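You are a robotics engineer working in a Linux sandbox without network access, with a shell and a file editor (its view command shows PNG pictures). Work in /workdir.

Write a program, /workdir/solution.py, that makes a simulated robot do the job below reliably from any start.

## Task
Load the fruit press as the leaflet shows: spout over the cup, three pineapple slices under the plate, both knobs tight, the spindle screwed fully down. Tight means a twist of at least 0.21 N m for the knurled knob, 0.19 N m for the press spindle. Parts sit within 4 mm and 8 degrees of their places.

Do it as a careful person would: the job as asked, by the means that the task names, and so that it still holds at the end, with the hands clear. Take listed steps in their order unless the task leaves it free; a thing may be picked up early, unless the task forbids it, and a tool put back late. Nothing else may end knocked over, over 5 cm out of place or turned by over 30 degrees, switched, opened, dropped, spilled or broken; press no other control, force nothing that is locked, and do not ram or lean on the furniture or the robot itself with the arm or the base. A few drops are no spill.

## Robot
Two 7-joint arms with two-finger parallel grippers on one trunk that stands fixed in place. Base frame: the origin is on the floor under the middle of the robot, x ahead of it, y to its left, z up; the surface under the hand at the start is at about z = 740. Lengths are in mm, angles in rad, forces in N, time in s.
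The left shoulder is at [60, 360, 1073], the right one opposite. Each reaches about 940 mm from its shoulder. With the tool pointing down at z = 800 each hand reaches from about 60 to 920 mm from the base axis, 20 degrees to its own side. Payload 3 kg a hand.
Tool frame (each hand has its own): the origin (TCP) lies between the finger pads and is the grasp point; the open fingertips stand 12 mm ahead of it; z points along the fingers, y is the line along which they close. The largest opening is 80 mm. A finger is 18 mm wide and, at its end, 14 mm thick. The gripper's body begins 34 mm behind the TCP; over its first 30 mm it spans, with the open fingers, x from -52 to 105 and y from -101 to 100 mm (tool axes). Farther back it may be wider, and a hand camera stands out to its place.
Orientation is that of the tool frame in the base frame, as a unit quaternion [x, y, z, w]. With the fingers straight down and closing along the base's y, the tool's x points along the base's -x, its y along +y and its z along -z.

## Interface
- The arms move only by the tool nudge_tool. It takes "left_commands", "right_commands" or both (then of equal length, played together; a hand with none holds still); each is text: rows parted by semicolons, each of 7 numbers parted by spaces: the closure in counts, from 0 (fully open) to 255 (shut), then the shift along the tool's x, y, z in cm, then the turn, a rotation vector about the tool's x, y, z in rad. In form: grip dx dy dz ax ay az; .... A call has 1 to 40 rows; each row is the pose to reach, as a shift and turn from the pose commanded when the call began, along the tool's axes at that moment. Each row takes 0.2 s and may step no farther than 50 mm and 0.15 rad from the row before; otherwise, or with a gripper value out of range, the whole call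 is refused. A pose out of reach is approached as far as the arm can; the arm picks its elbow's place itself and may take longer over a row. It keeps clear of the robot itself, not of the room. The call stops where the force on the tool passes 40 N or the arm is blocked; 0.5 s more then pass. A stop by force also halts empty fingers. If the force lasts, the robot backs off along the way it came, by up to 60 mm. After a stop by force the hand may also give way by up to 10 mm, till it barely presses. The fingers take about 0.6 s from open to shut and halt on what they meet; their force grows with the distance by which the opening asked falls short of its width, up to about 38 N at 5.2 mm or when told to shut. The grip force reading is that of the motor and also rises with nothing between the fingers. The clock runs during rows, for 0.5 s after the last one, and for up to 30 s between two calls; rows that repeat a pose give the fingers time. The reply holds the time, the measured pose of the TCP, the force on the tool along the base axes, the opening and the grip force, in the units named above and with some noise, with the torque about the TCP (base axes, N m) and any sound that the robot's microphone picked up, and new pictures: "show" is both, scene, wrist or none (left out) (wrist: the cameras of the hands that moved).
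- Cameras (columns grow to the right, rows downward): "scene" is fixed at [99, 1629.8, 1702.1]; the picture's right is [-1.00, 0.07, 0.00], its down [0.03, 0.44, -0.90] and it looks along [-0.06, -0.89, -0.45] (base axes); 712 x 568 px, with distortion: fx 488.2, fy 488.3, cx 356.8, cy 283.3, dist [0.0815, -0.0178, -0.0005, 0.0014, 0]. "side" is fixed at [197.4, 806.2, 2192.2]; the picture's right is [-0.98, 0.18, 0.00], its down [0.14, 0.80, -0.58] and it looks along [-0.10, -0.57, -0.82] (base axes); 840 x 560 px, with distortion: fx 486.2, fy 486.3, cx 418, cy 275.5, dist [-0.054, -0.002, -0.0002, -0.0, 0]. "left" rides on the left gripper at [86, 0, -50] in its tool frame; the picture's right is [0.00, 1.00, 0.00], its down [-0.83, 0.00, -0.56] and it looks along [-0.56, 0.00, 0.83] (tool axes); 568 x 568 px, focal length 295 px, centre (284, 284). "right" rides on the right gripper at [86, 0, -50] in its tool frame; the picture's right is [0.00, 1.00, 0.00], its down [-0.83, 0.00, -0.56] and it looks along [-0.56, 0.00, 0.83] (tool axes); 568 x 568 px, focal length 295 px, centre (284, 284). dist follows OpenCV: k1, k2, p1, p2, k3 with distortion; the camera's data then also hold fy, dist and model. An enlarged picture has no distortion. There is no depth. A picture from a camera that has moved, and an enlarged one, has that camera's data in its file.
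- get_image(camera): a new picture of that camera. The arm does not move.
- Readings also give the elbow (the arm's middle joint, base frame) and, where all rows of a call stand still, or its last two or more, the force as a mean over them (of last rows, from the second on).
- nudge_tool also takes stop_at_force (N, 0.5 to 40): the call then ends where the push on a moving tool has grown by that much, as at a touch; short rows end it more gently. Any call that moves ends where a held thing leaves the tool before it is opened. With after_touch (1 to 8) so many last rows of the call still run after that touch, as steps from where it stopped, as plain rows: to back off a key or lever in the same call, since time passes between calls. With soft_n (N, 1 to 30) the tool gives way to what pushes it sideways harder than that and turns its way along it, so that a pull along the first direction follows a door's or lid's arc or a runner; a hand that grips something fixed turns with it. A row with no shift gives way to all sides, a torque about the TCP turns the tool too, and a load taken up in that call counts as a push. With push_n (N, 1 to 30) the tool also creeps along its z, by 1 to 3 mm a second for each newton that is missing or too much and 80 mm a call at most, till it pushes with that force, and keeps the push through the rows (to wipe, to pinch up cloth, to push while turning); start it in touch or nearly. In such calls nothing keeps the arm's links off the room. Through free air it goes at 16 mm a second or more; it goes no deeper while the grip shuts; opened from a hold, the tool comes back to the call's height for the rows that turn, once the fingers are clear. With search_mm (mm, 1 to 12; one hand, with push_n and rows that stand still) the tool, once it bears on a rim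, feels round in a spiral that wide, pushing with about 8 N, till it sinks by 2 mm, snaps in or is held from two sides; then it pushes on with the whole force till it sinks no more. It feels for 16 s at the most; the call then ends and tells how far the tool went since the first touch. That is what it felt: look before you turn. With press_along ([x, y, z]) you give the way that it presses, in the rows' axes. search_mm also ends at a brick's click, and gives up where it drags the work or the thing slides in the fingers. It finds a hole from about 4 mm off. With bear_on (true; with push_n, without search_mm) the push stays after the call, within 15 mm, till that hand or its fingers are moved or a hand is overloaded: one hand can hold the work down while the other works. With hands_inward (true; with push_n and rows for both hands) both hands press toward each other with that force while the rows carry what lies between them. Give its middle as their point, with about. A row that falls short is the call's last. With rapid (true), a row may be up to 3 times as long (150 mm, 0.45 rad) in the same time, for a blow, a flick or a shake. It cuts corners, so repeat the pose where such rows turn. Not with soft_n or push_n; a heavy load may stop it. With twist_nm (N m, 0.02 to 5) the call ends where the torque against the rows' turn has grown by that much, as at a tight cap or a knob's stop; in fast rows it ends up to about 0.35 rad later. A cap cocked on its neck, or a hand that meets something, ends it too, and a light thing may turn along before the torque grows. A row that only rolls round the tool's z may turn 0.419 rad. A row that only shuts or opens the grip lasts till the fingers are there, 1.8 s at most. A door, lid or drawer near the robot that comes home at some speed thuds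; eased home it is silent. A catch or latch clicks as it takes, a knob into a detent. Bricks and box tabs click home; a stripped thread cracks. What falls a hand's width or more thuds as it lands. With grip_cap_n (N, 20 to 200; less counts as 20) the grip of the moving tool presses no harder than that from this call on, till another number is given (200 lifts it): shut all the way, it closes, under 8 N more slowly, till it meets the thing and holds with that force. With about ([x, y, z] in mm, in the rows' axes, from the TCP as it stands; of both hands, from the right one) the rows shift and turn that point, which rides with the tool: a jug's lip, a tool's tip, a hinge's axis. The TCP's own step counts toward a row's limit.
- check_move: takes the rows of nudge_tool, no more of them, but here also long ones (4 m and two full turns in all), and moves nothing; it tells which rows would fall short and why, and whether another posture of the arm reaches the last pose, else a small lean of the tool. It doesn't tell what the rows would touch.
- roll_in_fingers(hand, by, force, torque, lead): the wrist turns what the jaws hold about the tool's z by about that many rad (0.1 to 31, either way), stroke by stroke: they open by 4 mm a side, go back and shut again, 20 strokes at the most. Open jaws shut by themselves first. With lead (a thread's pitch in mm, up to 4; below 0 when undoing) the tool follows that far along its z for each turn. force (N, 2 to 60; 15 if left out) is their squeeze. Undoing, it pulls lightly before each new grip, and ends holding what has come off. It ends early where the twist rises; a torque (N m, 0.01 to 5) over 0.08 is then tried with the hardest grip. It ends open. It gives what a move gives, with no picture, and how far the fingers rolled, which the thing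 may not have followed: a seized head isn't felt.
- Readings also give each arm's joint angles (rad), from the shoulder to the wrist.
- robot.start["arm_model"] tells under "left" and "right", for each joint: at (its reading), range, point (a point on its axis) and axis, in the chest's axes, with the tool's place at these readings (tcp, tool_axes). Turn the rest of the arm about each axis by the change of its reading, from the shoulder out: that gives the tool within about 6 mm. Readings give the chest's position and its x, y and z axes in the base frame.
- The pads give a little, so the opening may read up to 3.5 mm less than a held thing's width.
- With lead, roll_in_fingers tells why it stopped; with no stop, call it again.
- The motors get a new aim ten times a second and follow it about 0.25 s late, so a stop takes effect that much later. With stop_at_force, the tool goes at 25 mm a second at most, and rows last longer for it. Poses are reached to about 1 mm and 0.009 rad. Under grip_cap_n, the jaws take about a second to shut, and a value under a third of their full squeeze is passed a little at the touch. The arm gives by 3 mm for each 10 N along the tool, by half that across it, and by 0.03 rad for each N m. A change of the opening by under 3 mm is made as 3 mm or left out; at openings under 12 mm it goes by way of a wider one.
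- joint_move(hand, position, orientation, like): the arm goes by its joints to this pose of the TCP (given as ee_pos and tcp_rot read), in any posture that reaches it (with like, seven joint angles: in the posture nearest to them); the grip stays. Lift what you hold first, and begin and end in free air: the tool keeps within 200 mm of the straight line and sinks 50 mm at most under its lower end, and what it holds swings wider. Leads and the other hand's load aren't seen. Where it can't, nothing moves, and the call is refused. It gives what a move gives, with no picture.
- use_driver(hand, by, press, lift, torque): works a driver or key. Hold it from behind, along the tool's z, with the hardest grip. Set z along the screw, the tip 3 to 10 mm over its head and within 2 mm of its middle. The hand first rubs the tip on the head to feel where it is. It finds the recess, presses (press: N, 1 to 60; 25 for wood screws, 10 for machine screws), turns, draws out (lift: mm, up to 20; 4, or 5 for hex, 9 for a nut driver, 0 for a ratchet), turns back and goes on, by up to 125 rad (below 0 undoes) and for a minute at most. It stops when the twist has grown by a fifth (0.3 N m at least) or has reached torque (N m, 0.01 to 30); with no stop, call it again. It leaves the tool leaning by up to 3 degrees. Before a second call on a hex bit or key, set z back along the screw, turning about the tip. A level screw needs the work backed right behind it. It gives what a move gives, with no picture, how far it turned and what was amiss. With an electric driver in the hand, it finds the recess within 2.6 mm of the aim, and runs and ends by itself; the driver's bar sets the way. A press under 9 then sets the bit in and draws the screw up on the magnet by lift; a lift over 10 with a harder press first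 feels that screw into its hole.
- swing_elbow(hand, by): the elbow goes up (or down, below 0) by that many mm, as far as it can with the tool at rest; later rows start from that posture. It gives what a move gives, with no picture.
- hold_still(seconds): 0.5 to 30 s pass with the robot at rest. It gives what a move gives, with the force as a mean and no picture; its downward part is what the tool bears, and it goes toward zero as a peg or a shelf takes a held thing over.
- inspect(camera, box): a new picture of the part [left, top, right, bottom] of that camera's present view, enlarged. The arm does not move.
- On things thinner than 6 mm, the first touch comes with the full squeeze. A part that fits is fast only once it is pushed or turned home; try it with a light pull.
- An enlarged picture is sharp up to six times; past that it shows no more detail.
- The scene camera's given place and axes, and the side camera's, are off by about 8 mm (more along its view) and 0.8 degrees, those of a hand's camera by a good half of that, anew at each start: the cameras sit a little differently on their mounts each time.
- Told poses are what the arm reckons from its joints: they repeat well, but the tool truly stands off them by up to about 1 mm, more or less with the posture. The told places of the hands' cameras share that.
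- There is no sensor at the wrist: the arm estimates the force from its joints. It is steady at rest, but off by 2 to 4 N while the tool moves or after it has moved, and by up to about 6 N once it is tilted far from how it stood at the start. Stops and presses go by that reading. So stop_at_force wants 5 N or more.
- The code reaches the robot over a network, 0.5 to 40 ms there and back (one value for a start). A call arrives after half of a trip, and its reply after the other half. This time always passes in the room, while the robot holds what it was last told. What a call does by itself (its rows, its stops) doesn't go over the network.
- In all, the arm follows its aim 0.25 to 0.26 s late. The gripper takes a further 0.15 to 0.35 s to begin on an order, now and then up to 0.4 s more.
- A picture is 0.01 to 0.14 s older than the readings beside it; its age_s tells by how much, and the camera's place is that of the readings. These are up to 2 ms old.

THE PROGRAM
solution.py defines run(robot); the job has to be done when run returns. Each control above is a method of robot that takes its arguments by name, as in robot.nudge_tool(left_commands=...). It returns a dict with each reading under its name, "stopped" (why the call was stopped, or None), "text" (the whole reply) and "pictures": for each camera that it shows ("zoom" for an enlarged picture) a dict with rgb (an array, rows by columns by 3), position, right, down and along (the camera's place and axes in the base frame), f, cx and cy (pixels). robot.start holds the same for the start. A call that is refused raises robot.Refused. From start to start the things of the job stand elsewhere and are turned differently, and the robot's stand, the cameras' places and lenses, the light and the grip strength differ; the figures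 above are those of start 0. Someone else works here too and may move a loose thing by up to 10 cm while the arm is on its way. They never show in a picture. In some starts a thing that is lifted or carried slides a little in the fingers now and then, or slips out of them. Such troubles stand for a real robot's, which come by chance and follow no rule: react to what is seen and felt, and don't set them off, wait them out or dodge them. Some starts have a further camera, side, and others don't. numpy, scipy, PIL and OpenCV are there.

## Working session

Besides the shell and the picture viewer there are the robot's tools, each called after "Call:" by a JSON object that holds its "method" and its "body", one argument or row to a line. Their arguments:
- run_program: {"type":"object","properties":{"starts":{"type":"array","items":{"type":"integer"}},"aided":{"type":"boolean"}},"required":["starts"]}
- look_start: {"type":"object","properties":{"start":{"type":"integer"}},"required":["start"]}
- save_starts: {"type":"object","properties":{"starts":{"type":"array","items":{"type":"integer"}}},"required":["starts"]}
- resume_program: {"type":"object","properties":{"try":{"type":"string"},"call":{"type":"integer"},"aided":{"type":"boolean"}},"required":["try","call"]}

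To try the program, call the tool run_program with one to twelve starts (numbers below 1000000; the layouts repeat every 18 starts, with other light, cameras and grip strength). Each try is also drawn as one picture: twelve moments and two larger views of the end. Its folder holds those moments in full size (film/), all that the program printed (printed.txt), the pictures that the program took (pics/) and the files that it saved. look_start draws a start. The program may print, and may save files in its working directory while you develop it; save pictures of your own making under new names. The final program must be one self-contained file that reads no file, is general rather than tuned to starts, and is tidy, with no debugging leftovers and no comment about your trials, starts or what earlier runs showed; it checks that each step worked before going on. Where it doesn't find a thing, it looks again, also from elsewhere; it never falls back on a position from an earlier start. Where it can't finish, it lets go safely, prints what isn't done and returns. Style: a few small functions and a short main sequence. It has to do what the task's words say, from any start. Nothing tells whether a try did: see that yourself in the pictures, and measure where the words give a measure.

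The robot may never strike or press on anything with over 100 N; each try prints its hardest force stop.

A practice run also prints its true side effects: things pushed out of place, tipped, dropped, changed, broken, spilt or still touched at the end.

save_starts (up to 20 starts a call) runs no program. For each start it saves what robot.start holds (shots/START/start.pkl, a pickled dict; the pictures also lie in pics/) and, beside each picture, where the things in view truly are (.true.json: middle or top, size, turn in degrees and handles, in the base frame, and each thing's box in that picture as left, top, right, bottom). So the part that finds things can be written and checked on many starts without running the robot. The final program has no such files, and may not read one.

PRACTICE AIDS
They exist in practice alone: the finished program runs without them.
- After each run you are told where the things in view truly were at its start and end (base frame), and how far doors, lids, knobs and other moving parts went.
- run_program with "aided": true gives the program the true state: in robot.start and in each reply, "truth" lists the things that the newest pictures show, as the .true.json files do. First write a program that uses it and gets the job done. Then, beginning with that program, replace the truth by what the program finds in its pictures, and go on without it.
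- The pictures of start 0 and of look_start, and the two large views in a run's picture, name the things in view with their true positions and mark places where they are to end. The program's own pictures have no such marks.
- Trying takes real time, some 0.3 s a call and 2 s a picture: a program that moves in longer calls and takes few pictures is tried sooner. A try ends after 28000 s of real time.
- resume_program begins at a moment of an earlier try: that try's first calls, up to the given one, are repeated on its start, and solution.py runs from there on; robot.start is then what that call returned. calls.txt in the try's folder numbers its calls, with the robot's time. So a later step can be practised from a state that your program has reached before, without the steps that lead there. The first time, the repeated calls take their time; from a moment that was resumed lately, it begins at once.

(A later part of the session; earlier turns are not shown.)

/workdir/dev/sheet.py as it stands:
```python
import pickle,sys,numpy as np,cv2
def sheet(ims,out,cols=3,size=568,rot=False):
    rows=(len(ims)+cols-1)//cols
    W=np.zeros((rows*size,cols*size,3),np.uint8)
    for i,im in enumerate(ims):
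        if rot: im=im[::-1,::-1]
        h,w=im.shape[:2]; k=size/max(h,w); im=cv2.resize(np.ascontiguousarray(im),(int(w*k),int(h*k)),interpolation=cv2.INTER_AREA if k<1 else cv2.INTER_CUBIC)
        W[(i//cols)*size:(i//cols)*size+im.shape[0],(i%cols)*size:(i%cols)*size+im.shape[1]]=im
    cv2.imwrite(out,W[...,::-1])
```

Call:
{"method": "resume_program", "body": {
  "try": "011_start0",
  "call": 129,
  "aided": true
}}

```text
start 0: the program ran to its end; ended at 164 s after 30 calls; force stops 0; side effects: none; picture: runs/012_start0/film.png
truly, at the start (base frame, mm): fruit press frame middle [673.0, -36.0, 829.0], turned 1.0 degrees; juice cup middle [725.0, 305.0, 764.0], turned -90.0 degrees; spouted juice pan middle [747.0, 157.0, 755.0], turned -90.0 degrees; perforated sleeve middle [785.0, 265.0, 779.0], turned -90.0 degrees; pineapple slice middle [638.0, 301.0, 752.0], turned -90.0 degrees; pineapple slice middle [502.0, 183.0, 748.0], turned -27.0 degrees; pineapple slice middle [629.0, 161.0, 752.0], turned -163.0 degrees; press plate middle [555.0, -463.0, 757.0], turned 93.0 degrees; press crossbar middle [703.0, -350.0, 770.0], turned -97.0 degrees; knurled knob middle [815.0, -441.0, 754.0], turned -20.0 degrees; knurled knob middle [597.0, -399.0, 759.0], turned 88.0 degrees; press spindle middle [631.0, -241.0, 765.0], turned 100.0 degrees; press parts board middle [703.0, -350.0, 765.0], turned -97.0 degrees; red press tray middle [710.0, 215.0, 745.0], turned -90.0 degrees; fruit press leaflet middle [967.0, -32.0, 873.0], turned -93.0 degrees
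truly, at the end (base frame, mm): fruit press frame middle [673.0, -36.0, 829.0], turned 1.0 degrees; juice cup middle [674.0, -97.0, 772.0], turned -144.0 degrees; spouted juice pan middle [673.0, -20.0, 807.0], turned 0.0 degrees; perforated sleeve middle [672.0, -6.0, 835.0], turned -111.0 degrees; pineapple slice middle [668.0, -6.0, 846.0], turned -106.0 degrees; pineapple slice middle [673.0, -6.0, 812.0], turned -47.0 degrees; pineapple slice middle [673.0, -2.0, 829.0], turned 175.0 degrees; press plate middle [555.0, -463.0, 757.0], turned 93.0 degrees; press crossbar middle [703.0, -350.0, 770.0], turned -97.0 degrees; knurled knob middle [815.0, -441.0, 754.0], turned -20.0 degrees; knurled knob middle [597.0, -399.0, 759.0], turned 88.0 degrees; press spindle middle [631.0, -241.0, 765.0], turned 100.0 degrees; fruit press leaflet middle [967.0, -32.0, 873.0], turned -93.0 degrees; red press tray middle [710.0, 215.0, 745.0], turned -90.0 degrees; press parts board middle [703.0, -350.0, 765.0], turned -97.0 degrees
 asked; the commanded pose now lies on the row's line, as far along as the tool got q [0.56, 0.738, -0.028, 1.506, 0.017, 0.899, 0.18]
   IN [('sleeve', [673.0, -6.0, 835.0], 0, -110.0), (' slice', [672.0, -6.0, 846.0], 0, -106.0), (' slice', [673.0, -6.0, 812.0], 0, -47.0), (' slice', [673.0, -2.0, 829.0], 0, 175.0)]
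left to [672.8  -7.6 868.4] at [672.3  -7.4 868.7] F [0.1 2.6 1.1] w 0.0 stop None q [0.56, 0.742, -0.024, 1.503, 0.023, 0.895, 0.178]
   IN [('sleeve', [673.0, -6.0, 835.0], 0, -110.0), (' slice', [672.0, -9.0, 846.0], 0, -106.0), (' slice', [673.0, -6.0, 812.0], 0, -47.0), (' slice', [673.0, -3.0, 829.0], 0, 175.0)]
left to [672.3  -7.4 876.7] at [672.3  -7.7 875.6] F [-0.4  1.   0.7] w 0.0 stop None q [0.559, 0.73, -0.024, 1.504, 0.023, 0.906, 0.178]
   IN [('sleeve', [673.0, -6.0, 835.0], 0, -110.0), (' slice', [672.0, -9.0, 846.0], 0, -106.0), (' slice', [673.0, -6.0, 812.0], 0, -47.0), (' slice', [673.0, -3.0, 829.0], 0, 175.0)]
left to [673.5  -7.5 875. ] at [673.4  -7.7 876.1] F [-0.3  1.7  1.1] w 0.0 stop None q [0.56, 0.74, -0.026, 1.484, 0.019, 0.929, 0.182]
left to [673.5  -7.5 862. ] at [673.7  -7.  868.3] F [-0.9  1.5  2.5] w 0.0 stop stopped in row 8 (left hand): the force on the tool changed by as much as was asked; the commanded pose now lies on the row's line, as far along as the tool got q [0.557, 0.745, -0.023, 1.497, 0.023, 0.899, 0.178]
   IN [('sleeve', [673.0, -6.0, 835.0], 0, -110.0), (' slice', [672.0, -10.0, 846.0], 0, -106.0), (' slice', [673.0, -6.0, 812.0], 0, -47.0), (' slice', [673.0, -3.0, 829.0], 0, 175.0)]
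left to [670.7  -4.  868.3] at [671.2  -4.3 868.3] F [-0.2  0.5  3.5] w 0.0 stop None q [0.555, 0.733, -0.023, 1.52, 0.023, 0.887, 0.176]
   IN [('sleeve', [673.0, -6.0, 835.0], 0, -110.0), (' slice', [669.0, -7.0, 846.0], 0, -106.0), (' slice', [673.0, -6.0, 812.0], 0, -47.0), (' slice', [673.0, -2.0, 829.0], 0, 175.0)]
left to [671.2  -4.3 876.3] at [670.4  -3.7 876.1] F [ 0.2  1.4 -0.7] w 0.0 stop None q [0.555, 0.719, -0.023, 1.522, 0.023, 0.899, 0.176]
   IN [('sleeve', [672.0, -6.0, 835.0], 0, -111.0), (' slice', [668.0, -6.0, 846.0], 0, -106.0), (' slice', [673.0, -6.0, 812.0], 0, -47.0), (' slice', [673.0, -2.0, 829.0], 0, 175.0)]
left to [672.  -6. 960.] at [671.8  -7.  959.9] F [-0.1  2.7  0.2] w 79.9 stop None q [0.559, 0.616, -0.023, 1.468, 0.01, 1.058, 0.187]
left to [709.5 -19.7 898.3] at [694.  -13.5 922.1] F [1.1 1.4 0.2] w 79.9 stop None q [0.517, 1.183, 0.005, 0.524, 0.044, 1.745, 0.168]
```

```bash
cd /workdir && cat runs/012_start0/printed.txt | cut -c1-200 ; python3 -c "
import pickle,sys
sys.path.insert(0,'dev')
from sheet import sheet
S=pickle.load(open('runs/012_start0/shots.pkl','rb'))
sheet([s['rgb'] for s in S],'pics/t.png',4,400,rot=True)
"
```

```text
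left to [709.5 -19.7 898.3] at [693.1 -13.4 922.9] F [0.3 1.9 1.1] w 79.7 stop None q [0.525, 1.208, -0.028, 0.475, 0.075, 1.775, 0.162]
left to [672.  -6. 930.] at [672.3  -6.9 929.4] F [ 0.3  0.3 -1.4] w 79.7 stop None q [0.564, 0.653, -0.031, 1.487, 0.028, 1.0, 0.178]
grip 0 -> 0.0 19.4 [-0.4  0.7  0. ] None
left to [670.5  -6.  875. ] at [670.8  -5.8 875.7] F [0.8 1.2 1. ] w 0.0 stop None q [0.562, 0.726, -0.028, 1.51, 0.021, 0.908, 0.175]
left to [670.5  -6.  862. ] at [671.   -6.  868.6] F [0.6 2.  2. ] w 0.0 stop stopped in row 6 (left hand): the force on the tool changed by as much as was asked; the commanded pose now lies on the ro
   IN [('sleeve', [673.0, -6.0, 835.0], 0, -110.0), (' slice', [670.0, -7.0, 846.0], 0, -106.0), (' slice', [673.0, -6.0, 812.0], 0, -47.0), (' slice', [672.0, -3.0, 829.0], 0, 175.0)]
left to [674.   -6.  868.6] at [672.9  -5.6 868.2] F [-0.9  2.2  2.6] w 0.0 stop None q [0.559, 0.74, -0.026, 1.506, 0.024, 0.894, 0.175]
   IN [('sleeve', [673.0, -6.0, 835.0], 0, -110.0), (' slice', [672.0, -6.0, 846.0], 0, -106.0), (' slice', [673.0, -6.0, 812.0], 0, -47.0), (' slice', [673.0, -2.0, 829.0], 0, 175.0)]
left to [672.9  -5.6 876.2] at [673.   -5.2 875.3] F [0.1 1.3 0.4] w 0.0 stop None q [0.557, 0.73, -0.026, 1.506, 0.024, 0.906, 0.175]
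   IN [('sleeve', [673.0, -6.0, 835.0], 0, -110.0), (' slice', [672.0, -6.0, 846.0], 0, -106.0), (' slice', [673.0, -6.0, 812.0], 0, -47.0), (' slice', [673.0, -2.0, 829.0], 0, 175.0)]
left to [672.   -4.5 875. ] at [672.5  -4.8 875.7] F [-0.2  0.9  0.8] w 0.0 stop None q [0.557, 0.726, -0.026, 1.51, 0.024, 0.904, 0.175]
left to [672.   -4.5 862. ] at [672.8  -4.6 868.4] F [0.7 1.7 1.9] w 0.0 stop stopped in row 7 (left hand): the force on the tool changed by as much as was asked; the commanded pose now lies on the ro
   IN [('sleeve', [673.0, -6.0, 835.0], 0, -110.0), (' slice', [672.0, -6.0, 846.0], 0, -106.0), (' slice', [673.0, -6.0, 812.0], 0, -47.0), (' slice', [673.0, -2.0, 829.0], 0, 175.0)]
left to [672.8  -7.6 868.4] at [672.3  -7.4 868.7] F [0.1 2.6 1.1] w 0.0 stop None q [0.56, 0.742, -0.024, 1.503, 0.023, 0.895, 0.178]
   IN [('sleeve', [673.0, -6.0, 835.0], 0, -110.0), (' slice', [672.0, -9.0, 846.0], 0, -106.0), (' slice', [673.0, -6.0, 812.0], 0, -47.0), (' slice', [673.0, -3.0, 829.0], 0, 175.0)]
left to [672.3  -7.4 876.7] at [672.3  -7.7 875.6] F [-0.4  1.   0.7] w 0.0 stop None q [0.559, 0.73, -0.024, 1.504, 0.023, 0.906, 0.178]
   IN [('sleeve', [673.0, -6.0, 835.0], 0, -110.0), (' slice', [672.0, -9.0, 846.0], 0, -106.0), (' slice', [673.0, -6.0, 812.0], 0, -47.0), (' slice', [673.0, -3.0, 829.0], 0, 175.0)]
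left to [673.5  -7.5 875. ] at [673.4  -7.7 876.1] F [-0.3  1.7  1.1] w 0.0 stop None q [0.56, 0.74, -0.026, 1.484, 0.019, 0.929, 0.182]
left to [673.5  -7.5 862. ] at [673.7  -7.  868.3] F [-0.9  1.5  2.5] w 0.0 stop stopped in row 8 (left hand): the force on the tool changed by as much as was asked; the commanded pose now lies on the
   IN [('sleeve', [673.0, -6.0, 835.0], 0, -110.0), (' slice', [672.0, -10.0, 846.0], 0, -106.0), (' slice', [673.0, -6.0, 812.0], 0, -47.0), (' slice', [673.0, -3.0, 829.0], 0, 175.0)]
left to [670.7  -4.  868.3] at [671.2  -4.3 868.3] F [-0.2  0.5  3.5] w 0.0 stop None q [0.555, 0.733, -0.023, 1.52, 0.023, 0.887, 0.176]
   IN [('sleeve', [673.0, -6.0, 835.0], 0, -110.0), (' slice', [669.0, -7.0, 846.0], 0, -106.0), (' slice', [673.0, -6.0, 812.0], 0, -47.0), (' slice', [673.0, -2.0, 829.0], 0, 175.0)]
left to [671.2  -4.3 876.3] at [670.4  -3.7 876.1] F [ 0.2  1.4 -0.7] w 0.0 stop None q [0.555, 0.719, -0.023, 1.522, 0.023, 0.899, 0.176]
   IN [('sleeve', [672.0, -6.0, 835.0], 0, -111.0), (' slice', [668.0, -6.0, 846.0], 0, -106.0), (' slice', [673.0, -6.0, 812.0], 0, -47.0), (' slice', [673.0, -2.0, 829.0], 0, 175.0)]
left to [672.  -6. 960.] at [671.8  -7.  959.9] F [-0.1  2.7  0.2] w 79.9 stop None q [0.559, 0.616, -0.023, 1.468, 0.01, 1.058, 0.187]
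left to [709.5 -19.7 898.3] at [694.  -13.5 922.1] F [1.1 1.4 0.2] w 79.9 stop None q [0.517, 1.183, 0.005, 0.524, 0.044, 1.745, 0.168]
```

View /workdir/pics/t.png

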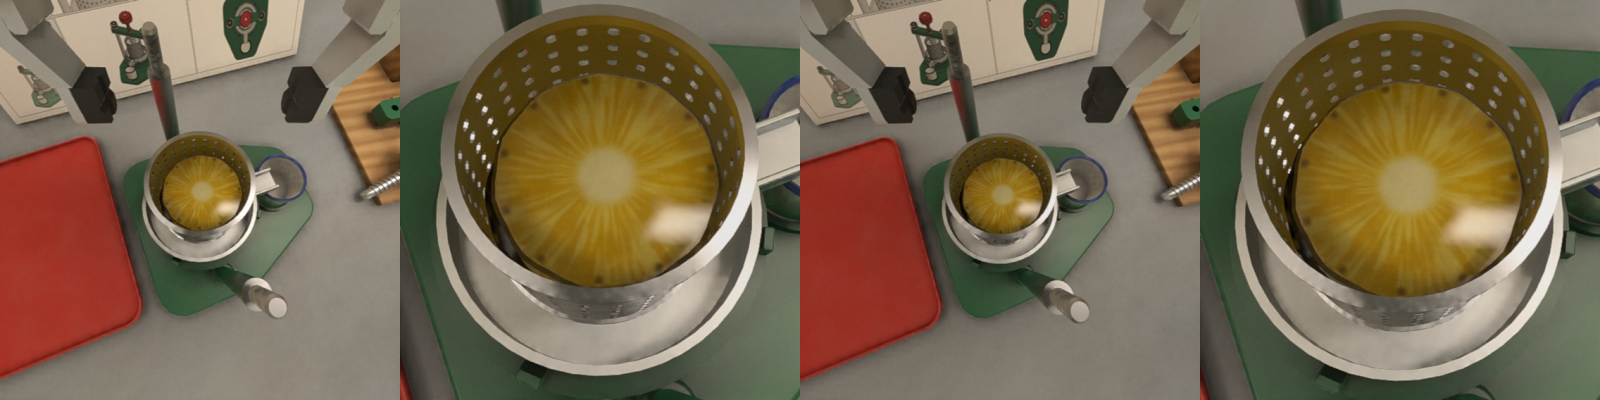

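```bash
cd /workdir
mkdir -p src && cat > src/a_head.py <<'EOF'
"""Load the fruit press: cup, pan, sleeve, three slices, plate, crossbar, two knobs, spindle.

Lengths are in mm, poses are 4 x 4 matrices in the base frame. Every thing is modelled as a few
prisms, which serve both to fit it to the hand cameras' pictures and to keep the hands off it.
"""
import itertools

import cv2
import numpy as np
from scipy.optimize import least_squares
from scipy.spatial.transform import Rotation

X, Y, Z = np.eye(3)
DOWN = np.diag([-1., 1, -1, 1])             # fingers down, camera on the robot's side
TRAVEL = 1030                               # height at which the hands cross the table


class Failed(Exception):
    """A step that can't be done."""


# ---------------------------------------------------------------- poses

def shift(*xyz):
    T = np.eye(4)
    T[:3, 3] = np.hstack(xyz)
    return T


def turn(axis, degrees):
    T = np.eye(4)
    T[:3, :3] = Rotation.from_rotvec(np.multiply(axis, degrees), degrees=True).as_matrix()
    return T


def rotvec(T):
    return Rotation.from_matrix(T[:3, :3]).as_rotvec(degrees=True)


def carry(T, points):
    return points @ T[:3, :3].T + T[:3, 3]


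def unit(v):
    return v / (np.linalg.norm(v, axis=-1, keepdims=True) + 1e-12)


def swing(a, b):
    """The smallest turn that takes direction a to direction b, as a rotation vector."""
    return unit(np.cross(a, b) + 1e-9 * X) * np.degrees(np.arccos(np.clip(a @ b, -1, 1)))


def tilt(T):
    return np.linalg.norm(swing(Z, T[:3, 2]))


def bearing(v):
    return np.degrees(np.arctan2(v[1], v[0]))


def at_height(T, z):
    return shift(0, 0, z - T[2, 3]) @ T


inv = np.linalg.inv
EOF
cat > src/d_arm.py <<'EOF'


# ---------------------------------------------------------------- arms

class Arm:
    def __init__(self, robot, side):
        self.robot, self.side, self.sign = robot, side, 1 if side == 'left' else -1
        joint = robot.start['arm_model'][side]['point'][0]
        self.shoulder = np.add(robot.start['chest position'], joint)
        self.mount, self.grip = np.eye(4), 0
        self.read(robot.start)

    def read(self, reply, goal=None):
        """Note the readings, and the commanded pose from which the next rows count."""
        self.pose = shift(reply[self.side + '_ee_pos'])
        self.pose[:3, :3] = Rotation.from_quat(reply[self.side + '_tcp_rot']).as_matrix()
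        self.width, self.aim = reply[self.side + '_width'], self.pose
        if goal is not None and not reply['stopped']:
            miss = inv(goal) @ self.pose
            if np.linalg.norm(miss[:3, 3]) < 2.5 and np.linalg.norm(rotvec(miss)) < 1.5:
                self.aim = goal @ shift(miss[:3, 3] / 4) @ turn(rotvec(miss), 1 / 4)
        return reply

    def angles(self, T):
        """Position, lean and heading, the heading counted within the wrist's range."""
        lean = swing(-Z, T[:3, 2])
        middle = bearing(T[:3, 3] - self.shoulder) - 45 * self.sign
        heading = bearing((turn(lean, -1) @ T @ DOWN)[:3, 0])
        return np.r_[T[:3, 3], lean, (heading - middle + 180) % 360 - 180 + middle]

    def path(self, poses, step, degrees):
        out = []
        for a, b in itertools.pairwise([self.angles(T) for T in [self.aim, *poses]]):
            turned = np.linalg.norm((b - a)[3:6]) + abs(b - a)[6]
            n = int(max(np.linalg.norm((b - a)[:3]) / step, turned / degrees)) + 1
            out += [shift(v[:3]) @ turn(v[3:6], 1) @ turn(Z, v[6]) @ DOWN for v in np.linspace(a, b, n + 1)[1:]]
        return out

    def rows(self, poses):
        rows, last = [], np.zeros(3)
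        for T in poses:
            D = inv(self.aim) @ T
            w = np.radians(rotvec(D))
            last = min(w, w - 2 * np.pi * unit(w), key=lambda v: np.linalg.norm(v - last))
            rows.append('%d %.3f %.3f %.3f %.5f %.5f %.5f' % (self.grip, *D[:3, 3] / 10, *last))
        return {self.side + '_commands': ';'.join(rows)}

    def reaches(self, *poses):
        try:
            return 'every row is in reach' in self.robot.check_move(**self.rows(self.path(poses, 400, 60)))['text']
        except self.robot.Refused:
            return False

    def move(self, *poses, step=45, **options):
        """Go through the poses; tells why the arm stopped early, if it did."""
        path = self.path(poses, step, 8) + [poses[-1]]
        for i in range(0, len(path), 40):
            part = path[i:i + 40]
            reply = self.read(self.robot.nudge_tool(**self.rows(part), **options), part[-1])
            if reply['stopped']:
                return reply['stopped']

    def open_to(self, width, **options):
        self.grip = round(255 * (1 - min(width, 80) / 80))
        self.read(self.robot.nudge_tool(**self.rows([self.aim]), **options), self.aim)
EOF
cat src/a_head.py src/d_arm.py > solution.py && cat >> solution.py <<'EOF'
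import pickle,time
SURVEY=[(500,400,1060,0,20),(620,420,1020,-75,5),(640,300,1020,70,25),(600,200,1040,20,38),(470,120,1000,-10,-12),(660,60,1010,-100,22),(560,40,1000,25,10)]
def run(robot):
    L,R=Arm(robot,'left'),Arm(robot,'right'); S=[]
    for a in (R,L): a.move(shift(400,a.sign*450,1080)@DOWN)
    for a in (L,R):
        for x,y,z,yaw,t in SURVEY:
            T=shift(x,a.sign*y,z)@turn(Z,a.sign*yaw)@turn(Y,t)@DOWN
            t0=time.time(); ok=a.reaches(T); t1=time.time()
            st=a.move(T) if ok else 'unreachable'; t2=time.time()
            r=robot.get_image(camera=a.side); p=dict(r['pictures'][a.side]); p.update(side=a.side,pose=a.pose,width=a.width,truth=r.get('truth')); S.append(p)
            print(a.side,st,(a.pose-T)[:3,3].round(1),rotvec(inv(T)@a.pose).round(2),r[a.side+'_joint angles'],r['time'],'%.1f %.1f %.1f'%(t1-t0,t2-t1,time.time()-t2))
        a.move(shift(400,a.sign*450,1080)@DOWN)
    pickle.dump(S,open('shots.pkl','wb'))
EOF
python3 --version
```

```text
Python 3.13.15
```

Call:
{"method": "run_program", "body": {
  "starts": [1,2,5,14],
  "aided": true
}}

```text
start 1: the program crashed; ended at 6 s after 5 calls; force stops 0; side effects: none; picture: runs/013_start1/film.png
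truly, at the start (base frame, mm): fruit press frame middle [648.0, -180.0, 829.0], turned -90.0 degrees; juice cup middle [675.0, 155.0, 764.0], turned -90.0 degrees; spouted juice pan middle [697.0, 7.0, 755.0], turned -90.0 degrees; perforated sleeve middle [735.0, 115.0, 779.0], turned -90.0 degrees; pineapple slice middle [526.0, 223.0, 748.0], turned -50.0 degrees; pineapple slice middle [412.0, 38.0, 748.0], turned 127.0 degrees; pineapple slice middle [588.0, -21.0, 752.0], turned 10.0 degrees; press plate middle [571.0, -614.0, 751.0], turned -47.0 degrees; press crossbar middle [659.0, -458.0, 770.0], turned -93.0 degrees; knurled knob middle [563.0, -362.0, 759.0], turned -146.0 degrees; knurled knob middle [503.0, -511.0, 749.0], turned 116.0 degrees; press spindle middle [760.0, -358.0, 764.0], turned 45.0 degrees; red press tray middle [660.0, 65.0, 745.0], turned -90.0 degrees; press parts board middle [659.0, -458.0, 765.0], turned -93.0 degrees
truly, at the end (base frame, mm): fruit press frame middle [648.0, -180.0, 829.0], turned -90.0 degrees; juice cup middle [675.0, 155.0, 764.0], turned -90.0 degrees; spouted juice pan middle [697.0, 7.0, 755.0], turned -90.0 degrees; perforated sleeve middle [735.0, 115.0, 779.0], turned -90.0 degrees; pineapple slice middle [526.0, 223.0, 748.0], turned -50.0 degrees; pineapple slice middle [412.0, 38.0, 748.0], turned 127.0 degrees; pineapple slice middle [588.0, -21.0, 752.0], turned 10.0 degrees; press plate middle [571.0, -614.0, 751.0], turned -47.0 degrees; press crossbar middle [659.0, -458.0, 770.0], turned -93.0 degrees; knurled knob middle [563.0, -362.0, 759.0], turned -146.0 degrees; knurled knob middle [503.0, -511.0, 749.0], turned 116.0 degrees; press spindle middle [760.0, -358.0, 764.0], turned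 45.0 degrees; press parts board middle [659.0, -458.0, 765.0], turned -93.0 degrees
Traceback (most recent call last):
  File "solution.py", line 142, in run
    print(a.side,st,(a.pose-T)[:3,3].round(1),rotvec(inv(T)@a.pose).round(2),r[a.side+'_joint angles'],r['time'],'%.1f %.1f %.1f'%(t1-t0,t2-t1,time.time()-t2))
                                                                             ~^^^^^^^^^^^^^^^^^^^^^^^^
KeyError: 'left_joint angles'

start 2: the program crashed; ended at 6 s after 5 calls; force stops 0; side effects: none; picture: runs/013_start2/film.png
truly, at the start (base frame, mm): fruit press frame middle [642.0, -113.0, 829.0], turned -92.0 degrees; juice cup middle [736.0, 322.0, 760.0], turned 62.0 degrees; spouted juice pan middle [698.0, 93.0, 755.0], turned -92.0 degrees; perforated sleeve middle [739.0, 200.0, 779.0], turned -92.0 degrees; pineapple slice middle [593.0, 241.0, 752.0], turned -92.0 degrees; pineapple slice middle [518.0, 276.0, 748.0], turned -103.0 degrees; pineapple slice middle [587.0, 69.0, 752.0], turned 8.0 degrees; press plate middle [510.0, -442.0, 751.0], turned 168.0 degrees; press crossbar middle [652.0, -366.0, 770.0], turned -82.0 degrees; knurled knob middle [738.0, -493.0, 754.0], turned 17.0 degrees; knurled knob middle [591.0, -396.0, 759.0], turned -16.0 degrees; press spindle middle [746.0, -390.0, 762.0], turned 111.0 degrees; red press tray middle [662.0, 152.0, 745.0], turned -92.0 degrees; press parts board middle [652.0, -366.0, 765.0], turned -82.0 degrees; fruit press leaflet middle [919.0, -65.0, 873.0], turned -92.0 degrees
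truly, at the end (base frame, mm): fruit press frame middle [642.0, -113.0, 829.0], turned -92.0 degrees; juice cup middle [736.0, 322.0, 760.0], turned 62.0 degrees; spouted juice pan middle [698.0, 93.0, 755.0], turned -92.0 degrees; perforated sleeve middle [739.0, 200.0, 779.0], turned -92.0 degrees; pineapple slice middle [593.0, 241.0, 752.0], turned -92.0 degrees; pineapple slice middle [518.0, 276.0, 748.0], turned -103.0 degrees; pineapple slice middle [587.0, 69.0, 752.0], turned 8.0 degrees; press plate middle [510.0, -442.0, 751.0], turned 168.0 degrees; press crossbar middle [652.0, -366.0, 770.0], turned -82.0 degrees; knurled knob middle [738.0, -493.0, 754.0], turned 17.0 degrees; knurled knob middle [591.0, -396.0, 759.0], turned -16.0 degrees; press spindle middle [746.0, -390.0, 762.0], turned 111.0 degrees; press parts board middle [652.0, -366.0, 765.0], turned -82.0 degrees; red press tray middle [662.0, 152.0, 745.0], turned -92.0 degrees
Traceback (most recent call last):
  File "solution.py", line 142, in run
    print(a.side,st,(a.pose-T)[:3,3].round(1),rotvec(inv(T)@a.pose).round(2),r[a.side+'_joint angles'],r['time'],'%.1f %.1f %.1f'%(t1-t0,t2-t1,time.time()-t2))
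                                                                             ~^^^^^^^^^^^^^^^^^^^^^^^^
KeyError: 'left_joint angles'

start 5: the program crashed; ended at 6 s after 5 calls; force stops 0; side effects: none; picture: runs/013_start5/film.png
truly, at the start (base frame, mm): fruit press frame middle [601.0, -215.0, 829.0], turned -93.0 degrees; juice cup middle [603.0, 140.0, 764.0], turned 179.0 degrees; spouted juice pan middle [646.0, -17.0, 755.0], turned -94.0 degrees; perforated sleeve middle [692.0, 88.0, 779.0], turned -94.0 degrees; pineapple slice middle [502.0, 232.0, 748.0], turned -31.0 degrees; pineapple slice middle [541.0, 49.0, 752.0], turned -44.0 degrees; pineapple slice middle [535.0, -37.0, 752.0], turned 6.0 degrees; press plate middle [470.0, -518.0, 757.0], turned -88.0 degrees; press crossbar middle [607.0, -470.0, 770.0], turned -89.0 degrees; knurled knob middle [725.0, -379.0, 753.0], turned 144.0 degrees; knurled knob middle [556.0, -585.0, 759.0], turned -127.0 degrees; press spindle middle [701.0, -537.0, 767.0], turned 63.0 degrees; red press tray middle [613.0, 43.0, 745.0], turned -94.0 degrees; press parts board middle [607.0, -470.0, 765.0], turned -89.0 degrees; fruit press leaflet middle [876.0, -199.0, 873.0], turned -90.0 degrees
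truly, at the end (base frame, mm): fruit press frame middle [601.0, -215.0, 829.0], turned -93.0 degrees; juice cup middle [603.0, 140.0, 764.0], turned 179.0 degrees; spouted juice pan middle [646.0, -17.0, 755.0], turned -94.0 degrees; perforated sleeve middle [692.0, 88.0, 779.0], turned -94.0 degrees; pineapple slice middle [502.0, 232.0, 748.0], turned -31.0 degrees; pineapple slice middle [541.0, 49.0, 752.0], turned -44.0 degrees; pineapple slice middle [535.0, -37.0, 752.0], turned 6.0 degrees; press plate middle [470.0, -518.0, 757.0], turned -88.0 degrees; press crossbar middle [607.0, -470.0, 770.0], turned -89.0 degrees; knurled knob middle [725.0, -379.0, 753.0], turned 144.0 degrees; knurled knob middle [556.0, -585.0, 759.0], turned -127.0 degrees; press spindle middle [701.0, -537.0, 767.0], turned 63.0 degrees; press parts board middle [607.0, -470.0, 765.0], turned -89.0 degrees
Traceback (most recent call last):
  File "solution.py", line 142, in run
    print(a.side,st,(a.pose-T)[:3,3].round(1),rotvec(inv(T)@a.pose).round(2),r[a.side+'_joint angles'],r['time'],'%.1f %.1f %.1f'%(t1-t0,t2-t1,time.time()-t2))
                                                                             ~^^^^^^^^^^^^^^^^^^^^^^^^
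KeyError: 'left_joint angles'

start 14: the program crashed; ended at 6 s after 5 calls; force stops 0; side effects: none; picture: runs/013_start14/film.png
truly, at the start (base frame, mm): fruit press frame middle [674.0, -93.0, 829.0], turned -97.0 degrees; juice cup middle [698.0, 265.0, 764.0], turned -91.0 degrees; spouted juice pan middle [717.0, 117.0, 755.0], turned -91.0 degrees; perforated sleeve middle [757.0, 224.0, 779.0], turned -91.0 degrees; pineapple slice middle [596.0, 274.0, 752.0], turned 137.0 degrees; pineapple slice middle [414.0, 131.0, 748.0], turned 151.0 degrees; pineapple slice middle [607.0, 91.0, 752.0], turned 9.0 degrees; press plate middle [507.0, -454.0, 751.0], turned 169.0 degrees; press crossbar middle [656.0, -354.0, 770.0], turned -91.0 degrees; knurled knob middle [717.0, -274.0, 759.0], turned -94.0 degrees; knurled knob middle [629.0, -522.0, 749.0], turned 72.0 degrees; press spindle middle [602.0, -258.0, 766.0], turned 50.0 degrees; red press tray middle [681.0, 176.0, 745.0], turned -91.0 degrees; press parts board middle [656.0, -354.0, 765.0], turned -91.0 degrees; fruit press leaflet middle [905.0, -210.0, 873.0], turned -90.0 degrees
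truly, at the end (base frame, mm): fruit press frame middle [674.0, -93.0, 829.0], turned -97.0 degrees; juice cup middle [698.0, 265.0, 764.0], turned -91.0 degrees; spouted juice pan middle [717.0, 117.0, 755.0], turned -91.0 degrees; perforated sleeve middle [757.0, 224.0, 779.0], turned -91.0 degrees; pineapple slice middle [596.0, 274.0, 752.0], turned 137.0 degrees; pineapple slice middle [414.0, 131.0, 748.0], turned 151.0 degrees; pineapple slice middle [607.0, 91.0, 752.0], turned 9.0 degrees; press plate middle [507.0, -454.0, 751.0], turned 169.0 degrees; press crossbar middle [656.0, -354.0, 770.0], turned -91.0 degrees; knurled knob middle [717.0, -274.0, 759.0], turned -94.0 degrees; knurled knob middle [629.0, -522.0, 749.0], turned 72.0 degrees; press spindle middle [602.0, -258.0, 766.0], turned 50.0 degrees; red press tray middle [681.0, 176.0, 745.0], turned -91.0 degrees; press parts board middle [656.0, -354.0, 765.0], turned -91.0 degrees
Traceback (most recent call last):
  File "solution.py", line 142, in run
    print(a.side,st,(a.pose-T)[:3,3].round(1),rotvec(inv(T)@a.pose).round(2),r[a.side+'_joint angles'],r['time'],'%.1f %.1f %.1f'%(t1-t0,t2-t1,time.time()-t2))
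                                                                             ~^^^^^^^^^^^^^^^^^^^^^^^^
KeyError: 'left_joint angles'
```

```bash
cd /workdir && ls runs && cat runs/*_start1/printed.txt
```

```text
002_start0
003_start0
005_start0
006_start0
007_start0
008_start0
009_start0
010_start0
011_start0
012_start0
013_start1
013_start14
013_start2
013_start5
Traceback (most recent call last):
  File "solution.py", line 142, in run
    print(a.side,st,(a.pose-T)[:3,3].round(1),rotvec(inv(T)@a.pose).round(2),r[a.side+'_joint angles'],r['time'],'%.1f %.1f %.1f'%(t1-t0,t2-t1,time.time()-t2))
                                                                             ~^^^^^^^^^^^^^^^^^^^^^^^^
KeyError: 'left_joint angles'
```

```bash
cd /workdir && sed -i "s/r\[a.side+'_joint angles'\],r\['time'\]/r.get('time')/" solution.py && cp solution.py dev/survey1.py
```

```text
(no output)
```

Call:
{"method": "run_program", "body": {
  "starts": [1,2,5,14],
  "aided": true
}}

```text
start 1: the program ran to its end; ended at 58 s after 46 calls; force stops 0; side effects: none; picture: runs/014_start1/film.png
truly, at the start (base frame, mm): fruit press frame middle [648.0, -180.0, 829.0], turned -90.0 degrees; juice cup middle [675.0, 155.0, 764.0], turned -90.0 degrees; spouted juice pan middle [697.0, 7.0, 755.0], turned -90.0 degrees; perforated sleeve middle [735.0, 115.0, 779.0], turned -90.0 degrees; pineapple slice middle [526.0, 223.0, 748.0], turned -50.0 degrees; pineapple slice middle [412.0, 38.0, 748.0], turned 127.0 degrees; pineapple slice middle [588.0, -21.0, 752.0], turned 10.0 degrees; press plate middle [571.0, -614.0, 751.0], turned -47.0 degrees; press crossbar middle [659.0, -458.0, 770.0], turned -93.0 degrees; knurled knob middle [563.0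, -362.0, 759.0], turned -146.0 degrees; knurled knob middle [503.0, -511.0, 749.0], turned 116.0 degrees; press spindle middle [760.0, -358.0, 764.0], turned 45.0 degrees; red press tray middle [660.0, 65.0, 745.0], turned -90.0 degrees; press parts board middle [659.0, -458.0, 765.0], turned -93.0 degrees
truly, at the end (base frame, mm): fruit press frame middle [648.0, -180.0, 829.0], turned -90.0 degrees; juice cup middle [675.0, 155.0, 764.0], turned -90.0 degrees; spouted juice pan middle [697.0, 7.0, 755.0], turned -90.0 degrees; perforated sleeve middle [735.0, 115.0, 779.0], turned -90.0 degrees; pineapple slice middle [526.0, 223.0, 748.0], turned -50.0 degrees; pineapple slice middle [412.0, 38.0, 748.0], turned 127.0 degrees; pineapple slice middle [588.0, -21.0, 752.0], turned 10.0 degrees; press plate middle [571.0, -614.0, 751.0], turned -47.0 degrees; press crossbar middle [659.0, -458.0, 770.0], turned -93.0 degrees; knurled knob middle [563.0, -362.0, 759.0], turned -146.0 degrees; knurled knob middle [503.0, -511.0, 749.0], turned 116.0 degrees; press spindle middle [760.0, -358.0, 764.0], turned 45.0 degrees; press parts board middle [659.0, -458.0, 765.0], turned -93.0 degrees
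left None [0.5 0.9 0.6] [-0.25  0.15  0.07] None 0.1 1.1 0.8
left None [-0.3 -0.6  0.2] [ 0.1  -0.16 -0.04] None 0.1 2.3 0.5
left None [ 0.5 -1.1 -0.3] [ 0.02 -0.31  0.09] None 0.1 2.8 1.1
left None [-0.5 -0.4 -0.4] [ 0.2  -0.04 -0.03] None 0.1 1.5 0.8
left None [-0.7 -0.5  0.6] [ 0.2  -0.12 -0.1 ] None 0.1 1.7 1.0
left None [0.1 0.3 0.2] [ 0.08 -0.08  0.18] None 0.1 2.4 0.7
left None [-0.7 -0.2  0.2] [ 0.04 -0.12  0.08] None 0.1 2.7 1.0
right None [-0.2  0.6 -0.2] [0.09 0.15 0.13] None 0.0 0.9 0.6
right None [-0.6 -0.4 -0.4] [ 0.08 -0.02  0.05] None 0.1 1.9 1.1
right None [0.  0.3 0.2] [-0.3  -0.01  0.18] None 0.1 2.9 1.0
right None [ 0.  -0.5  0. ] [-0.13 -0.03 -0.18] None 0.1 1.6 0.6
right None [-0.1 -0.7  0.1] [-0.21 -0.11 -0.01] None 0.1 1.6 0.9
right None [-0.6 -0.4 -0.7] [ 0.05  0.11 -0.08] None 0.1 2.3 0.6
right None [-0.1  0.1  0.7] [ 0.31 -0.09  0.06] None 0.1 2.6 0.9

start 2: the program ran to its end; ended at 59 s after 46 calls; force stops 0; side effects: none; picture: runs/014_start2/film.png
truly, at the start (base frame, mm): fruit press frame middle [642.0, -113.0, 829.0], turned -92.0 degrees; juice cup middle [736.0, 322.0, 760.0], turned 62.0 degrees; spouted juice pan middle [698.0, 93.0, 755.0], turned -92.0 degrees; perforated sleeve middle [739.0, 200.0, 779.0], turned -92.0 degrees; pineapple slice middle [593.0, 241.0, 752.0], turned -92.0 degrees; pineapple slice middle [518.0, 276.0, 748.0], turned -103.0 degrees; pineapple slice middle [587.0, 69.0, 752.0], turned 8.0 degrees; press plate middle [510.0, -442.0, 751.0], turned 168.0 degrees; press crossbar middle [652.0, -366.0, 770.0], turned -82.0 degrees; knurled knob middle [738.0, -493.0, 754.0], turned 17.0 degrees; knurled knob middle [591.0, -396.0, 759.0], turned -16.0 degrees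; press spindle middle [746.0, -390.0, 762.0], turned 111.0 degrees; red press tray middle [662.0, 152.0, 745.0], turned -92.0 degrees; press parts board middle [652.0, -366.0, 765.0], turned -82.0 degrees; fruit press leaflet middle [919.0, -65.0, 873.0], turned -92.0 degrees
truly, at the end (base frame, mm): fruit press frame middle [642.0, -113.0, 829.0], turned -92.0 degrees; juice cup middle [736.0, 322.0, 760.0], turned 62.0 degrees; spouted juice pan middle [698.0, 93.0, 755.0], turned -92.0 degrees; perforated sleeve middle [739.0, 200.0, 779.0], turned -92.0 degrees; pineapple slice middle [593.0, 241.0, 752.0], turned -92.0 degrees; pineapple slice middle [518.0, 276.0, 748.0], turned -103.0 degrees; pineapple slice middle [587.0, 69.0, 752.0], turned 8.0 degrees; press plate middle [510.0, -442.0, 751.0], turned 168.0 degrees; press crossbar middle [652.0, -366.0, 770.0], turned -82.0 degrees; knurled knob middle [738.0, -493.0, 754.0], turned 17.0 degrees; knurled knob middle [591.0, -396.0, 759.0], turned -16.0 degrees; press spindle middle [746.0, -390.0, 762.0], turned 111.0 degrees; press parts board middle [652.0, -366.0, 765.0], turned -82.0 degrees
left None [-0.4  0.3  0.8] [-0.09 -0.08 -0.13] None 0.1 1.2 0.8
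left None [ 0.4  0.3 -0.4] [-0.04  0.23  0.02] None 0.1 2.2 0.5
left None [-0.2 -0.5 -0.2] [-0.2   0.16  0.33] None 0.1 2.8 0.9
left None [ 0.  -0.3  0.3] [0.02 0.16 0.03] None 0.1 1.6 0.5
left None [ 0.2 -0.3  0.3] [-0.12  0.03  0.05] None 0.1 1.6 0.8
left None [0.  0.1 0. ] [-0.01 -0.06 -0.17] None 0.1 2.2 1.8
left None [0.7 0.3 0.7] [ 0.02 -0.01 -0.03] None 0.1 2.8 0.7
right None [-0.1  0.2  0. ] [0.09 0.04 0.13] None 0.1 0.8 0.5
right None [0.4 0.  0. ] [-0.1  -0.16  0.13] None 0.1 1.8 1.0
right None [-0.1  0.  -0.5] [ 0.09 -0.11  0.  ] None 0.1 3.1 0.8
right None [-0.3 -0.7  0. ] [-0.02  0.16 -0.03] None 0.1 1.6 0.4
right None [0.2 0.1 0.6] [-0.33 -0.01  0.  ] None 0.1 1.6 0.9
right None [ 0.  -0.7 -0.3] [-0.06 -0.15  0.15] None 0.1 2.2 0.6
right None [ 0.3 -0.3 -0.6] [-0.12  0.02 -0.09] None 0.1 3.0 0.8

start 5: the program ran to its end; ended at 58 s after 46 calls; force stops 0; side effects: none; picture: runs/014_start5/film.png
truly, at the start (base frame, mm): fruit press frame middle [601.0, -215.0, 829.0], turned -93.0 degrees; juice cup middle [603.0, 140.0, 764.0], turned 179.0 degrees; spouted juice pan middle [646.0, -17.0, 755.0], turned -94.0 degrees; perforated sleeve middle [692.0, 88.0, 779.0], turned -94.0 degrees; pineapple slice middle [502.0, 232.0, 748.0], turned -31.0 degrees; pineapple slice middle [541.0, 49.0, 752.0], turned -44.0 degrees; pineapple slice middle [535.0, -37.0, 752.0], turned 6.0 degrees; press plate middle [470.0, -518.0, 757.0], turned -88.0 degrees; press crossbar middle [607.0, -470.0, 770.0], turned -89.0 degrees; knurled knob middle [725.0, -379.0, 753.0], turned 144.0 degrees; knurled knob middle [556.0, -585.0, 759.0], turned -127.0 degrees; press spindle middle [701.0, -537.0, 767.0], turned 63.0 degrees;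 red press tray middle [613.0, 43.0, 745.0], turned -94.0 degrees; press parts board middle [607.0, -470.0, 765.0], turned -89.0 degrees; fruit press leaflet middle [876.0, -199.0, 873.0], turned -90.0 degrees
truly, at the end (base frame, mm): fruit press frame middle [601.0, -215.0, 829.0], turned -93.0 degrees; juice cup middle [603.0, 140.0, 764.0], turned 179.0 degrees; spouted juice pan middle [646.0, -17.0, 755.0], turned -94.0 degrees; perforated sleeve middle [692.0, 88.0, 779.0], turned -94.0 degrees; pineapple slice middle [502.0, 232.0, 748.0], turned -31.0 degrees; pineapple slice middle [541.0, 49.0, 752.0], turned -44.0 degrees; pineapple slice middle [535.0, -37.0, 752.0], turned 6.0 degrees; press plate middle [470.0, -518.0, 757.0], turned -88.0 degrees; press crossbar middle [607.0, -470.0, 770.0], turned -89.0 degrees; knurled knob middle [725.0, -379.0, 753.0], turned 144.0 degrees; knurled knob middle [556.0, -585.0, 759.0], turned -127.0 degrees; press spindle middle [701.0, -537.0, 767.0], turned 63.0 degrees; press parts board middle [607.0, -470.0, 765.0], turned -89.0 degrees
left None [ 0.  -0.7 -0.2] [ 0.02 -0.08 -0.11] None 0.1 0.8 1.3
left None [ 0.5 -0.2 -0.5] [ 0.07 -0.    0.12] None 0.1 1.8 0.5
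left None [-0.1  0.5  0.1] [-0.06  0.05  0.  ] None 0.1 2.7 0.9
left None [ 0.4 -0.3 -0.1] [-0.2   0.13 -0.05] None 0.1 1.6 0.5
left None [ 0.2 -0.3 -0.2] [-0.12  0.03  0.05] None 0.1 1.7 1.1
left None [-0.8  0.5  0.1] [-0.04 -0.23 -0.1 ] None 0.1 2.3 0.5
left None [ 0.   0.1 -0.1] [-0.    0.1  -0.03] None 0.1 2.7 0.7
right None [ 0.   1.  -1.2] [0.   0.17 0.  ] None 0.1 0.8 0.4
right None [-0.1 -0.7  0.4] [ 0.15 -0.12  0.05] None 0.1 1.8 0.8
right None [-0.1 -0.4  0.5] [-0.   -0.04 -0.02] None 0.1 3.2 0.7
right None [-0.1 -0.2  0.4] [-0.    0.02  0.22] None 0.1 1.7 0.5
right None [-0.6  0.1  0.2] [ 0.21  0.15 -0.17] None 0.1 1.7 0.8
right None [ 0.   0.2 -0.3] [-0.01 -0.17 -0.08] None 0.1 2.2 0.6
right None [ 0.2 -0.5  0.2] [-0.12  0.13  0.16] None 0.1 2.9 0.8

start 14: the program ran to its end; ended at 58 s after 46 calls; force stops 0; side effects: none; picture: runs/014_start14/film.png
truly, at the start (base frame, mm): fruit press frame middle [674.0, -93.0, 829.0], turned -97.0 degrees; juice cup middle [698.0, 265.0, 764.0], turned -91.0 degrees; spouted juice pan middle [717.0, 117.0, 755.0], turned -91.0 degrees; perforated sleeve middle [757.0, 224.0, 779.0], turned -91.0 degrees; pineapple slice middle [596.0, 274.0, 752.0], turned 137.0 degrees; pineapple slice middle [414.0, 131.0, 748.0], turned 151.0 degrees; pineapple slice middle [607.0, 91.0, 752.0], turned 9.0 degrees; press plate middle [507.0, -454.0, 751.0], turned 169.0 degrees; press crossbar middle [656.0, -354.0, 770.0], turned -91.0 degrees; knurled knob middle [717.0, -274.0, 759.0], turned -94.0 degrees; knurled knob middle [629.0, -522.0, 749.0], turned 72.0 degrees; press spindle middle [602.0, -258.0, 766.0], turned 50.0 degrees; red press tray middle [681.0, 176.0, 745.0], turned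 -91.0 degrees; press parts board middle [656.0, -354.0, 765.0], turned -91.0 degrees; fruit press leaflet middle [905.0, -210.0, 873.0], turned -90.0 degrees
truly, at the end (base frame, mm): fruit press frame middle [674.0, -93.0, 829.0], turned -97.0 degrees; juice cup middle [698.0, 265.0, 764.0], turned -91.0 degrees; spouted juice pan middle [717.0, 117.0, 755.0], turned -91.0 degrees; perforated sleeve middle [757.0, 224.0, 779.0], turned -91.0 degrees; pineapple slice middle [596.0, 274.0, 752.0], turned 137.0 degrees; pineapple slice middle [414.0, 131.0, 748.0], turned 151.0 degrees; pineapple slice middle [607.0, 91.0, 752.0], turned 9.0 degrees; press plate middle [507.0, -454.0, 751.0], turned 169.0 degrees; press crossbar middle [656.0, -354.0, 770.0], turned -91.0 degrees; knurled knob middle [717.0, -274.0, 759.0], turned -94.0 degrees; knurled knob middle [629.0, -522.0, 749.0], turned 72.0 degrees; press spindle middle [602.0, -258.0, 766.0], turned 50.0 degrees; press parts board middle [656.0, -354.0, 765.0], turned -91.0 degrees
left None [ 0.  -0.2 -1.2] [ 0.04  0.28 -0.23] None 0.1 0.9 0.7
left None [ 0.   0.3 -0.2] [-0.16 -0.11  0.11] None 0.1 1.7 0.6
left None [ 0.3 -0.1  0.3] [-0.   -0.21 -0.08] None 0.1 3.0 1.4
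left None [0.5 0.2 0.6] [-0.06 -0.31  0.14] None 0.1 1.7 0.5
left None [-0.7 -0.1  1.2] [ 0.1   0.12 -0.09] None 0.1 1.6 1.0
left None [ 0.1  0.2 -0.4] [0.03 0.02 0.09] None 0.1 2.2 0.6
left None [0.2 0.1 0.4] [-0.14  0.2  -0.07] None 0.1 2.9 0.9
right None [-0.6 -0.5  0. ] [ 0.09 -0.08  0.13] None 0.1 1.1 0.4
right None [-0.1  0.5  0.3] [-0.14  0.25  0.2 ] None 0.1 2.3 0.7
right None [ 0.2  0.3 -0.1] [ 0.24  0.24 -0.22] None 0.1 3.1 0.9
right None [-0.6  0.1  0.4] [-0.18  0.07  0.04] None 0.1 1.7 0.6
right None [-0.8  0.3  0.6] [ 0.   -0.11 -0.16] None 0.1 1.7 0.9
right None [-0.1 -0.6  0. ] [-0.15 -0.25  0.22] None 0.1 2.2 0.6
right None [0.1 0.  0.6] [ 0.2  -0.06  0.05] None 0.1 2.8 0.9
```

```bash
cd /workdir && cat runs/014_start1/printed.txt && python3 -c "
import pickle,sys
sys.path.insert(0,'dev')
from sheet import sheet
S=pickle.load(open('runs/014_start1/shots.pkl','rb'))
print({k:v for k,v in S[0].items() if k not in('rgb','truth')})
sheet([s['rgb'] for s in S],'pics/t.png',4,400,rot=True)
"
```

```text
left None [0.5 0.9 0.6] [-0.25  0.15  0.07] None 0.1 1.1 0.8
left None [-0.3 -0.6  0.2] [ 0.1  -0.16 -0.04] None 0.1 2.3 0.5
left None [ 0.5 -1.1 -0.3] [ 0.02 -0.31  0.09] None 0.1 2.8 1.1
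left None [-0.5 -0.4 -0.4] [ 0.2  -0.04 -0.03] None 0.1 1.5 0.8
left None [-0.7 -0.5  0.6] [ 0.2  -0.12 -0.1 ] None 0.1 1.7 1.0
left None [0.1 0.3 0.2] [ 0.08 -0.08  0.18] None 0.1 2.4 0.7
left None [-0.7 -0.2  0.2] [ 0.04 -0.12  0.08] None 0.1 2.7 1.0
right None [-0.2  0.6 -0.2] [0.09 0.15 0.13] None 0.0 0.9 0.6
right None [-0.6 -0.4 -0.4] [ 0.08 -0.02  0.05] None 0.1 1.9 1.1
right None [0.  0.3 0.2] [-0.3  -0.01  0.18] None 0.1 2.9 1.0
right None [ 0.  -0.5  0. ] [-0.13 -0.03 -0.18] None 0.1 1.6 0.6
right None [-0.1 -0.7  0.1] [-0.21 -0.11 -0.01] None 0.1 1.6 0.9
right None [-0.6 -0.4 -0.7] [ 0.05  0.11 -0.08] None 0.1 2.3 0.6
right None [-0.1  0.1  0.7] [ 0.31 -0.09  0.06] None 0.1 2.6 0.9
{'position': array([ 437.1,  401.1, 1136.2]), 'right': array([0.0039, 1.    , 0.0017]), 'down': array([ 0.9699, -0.0042,  0.2437]), 'along': array([ 2.437e-01,  7.000e-04, -9.699e-01]), 'f': 295.4, 'cx': 284.0, 'cy': 284.0, 'age_s': 0.027, 'side': 'left', 'pose': array([[-9.38800326e-01,  2.66771910e-03, -3.44451494e-01,
         5.00500000e+02],
       [ 1.26891508e-03,  9.99990009e-01,  4.28633518e-03,
         4.00900000e+02],
       [ 3.44459487e-01,  3.58693317e-03, -9.38794331e-01,
         1.06060000e+03],
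       [ 0.00000000e+00,  0.00000000e+00,  0.00000000e+00,
         1.00000000e+00]]), 'width': 80.0}
```

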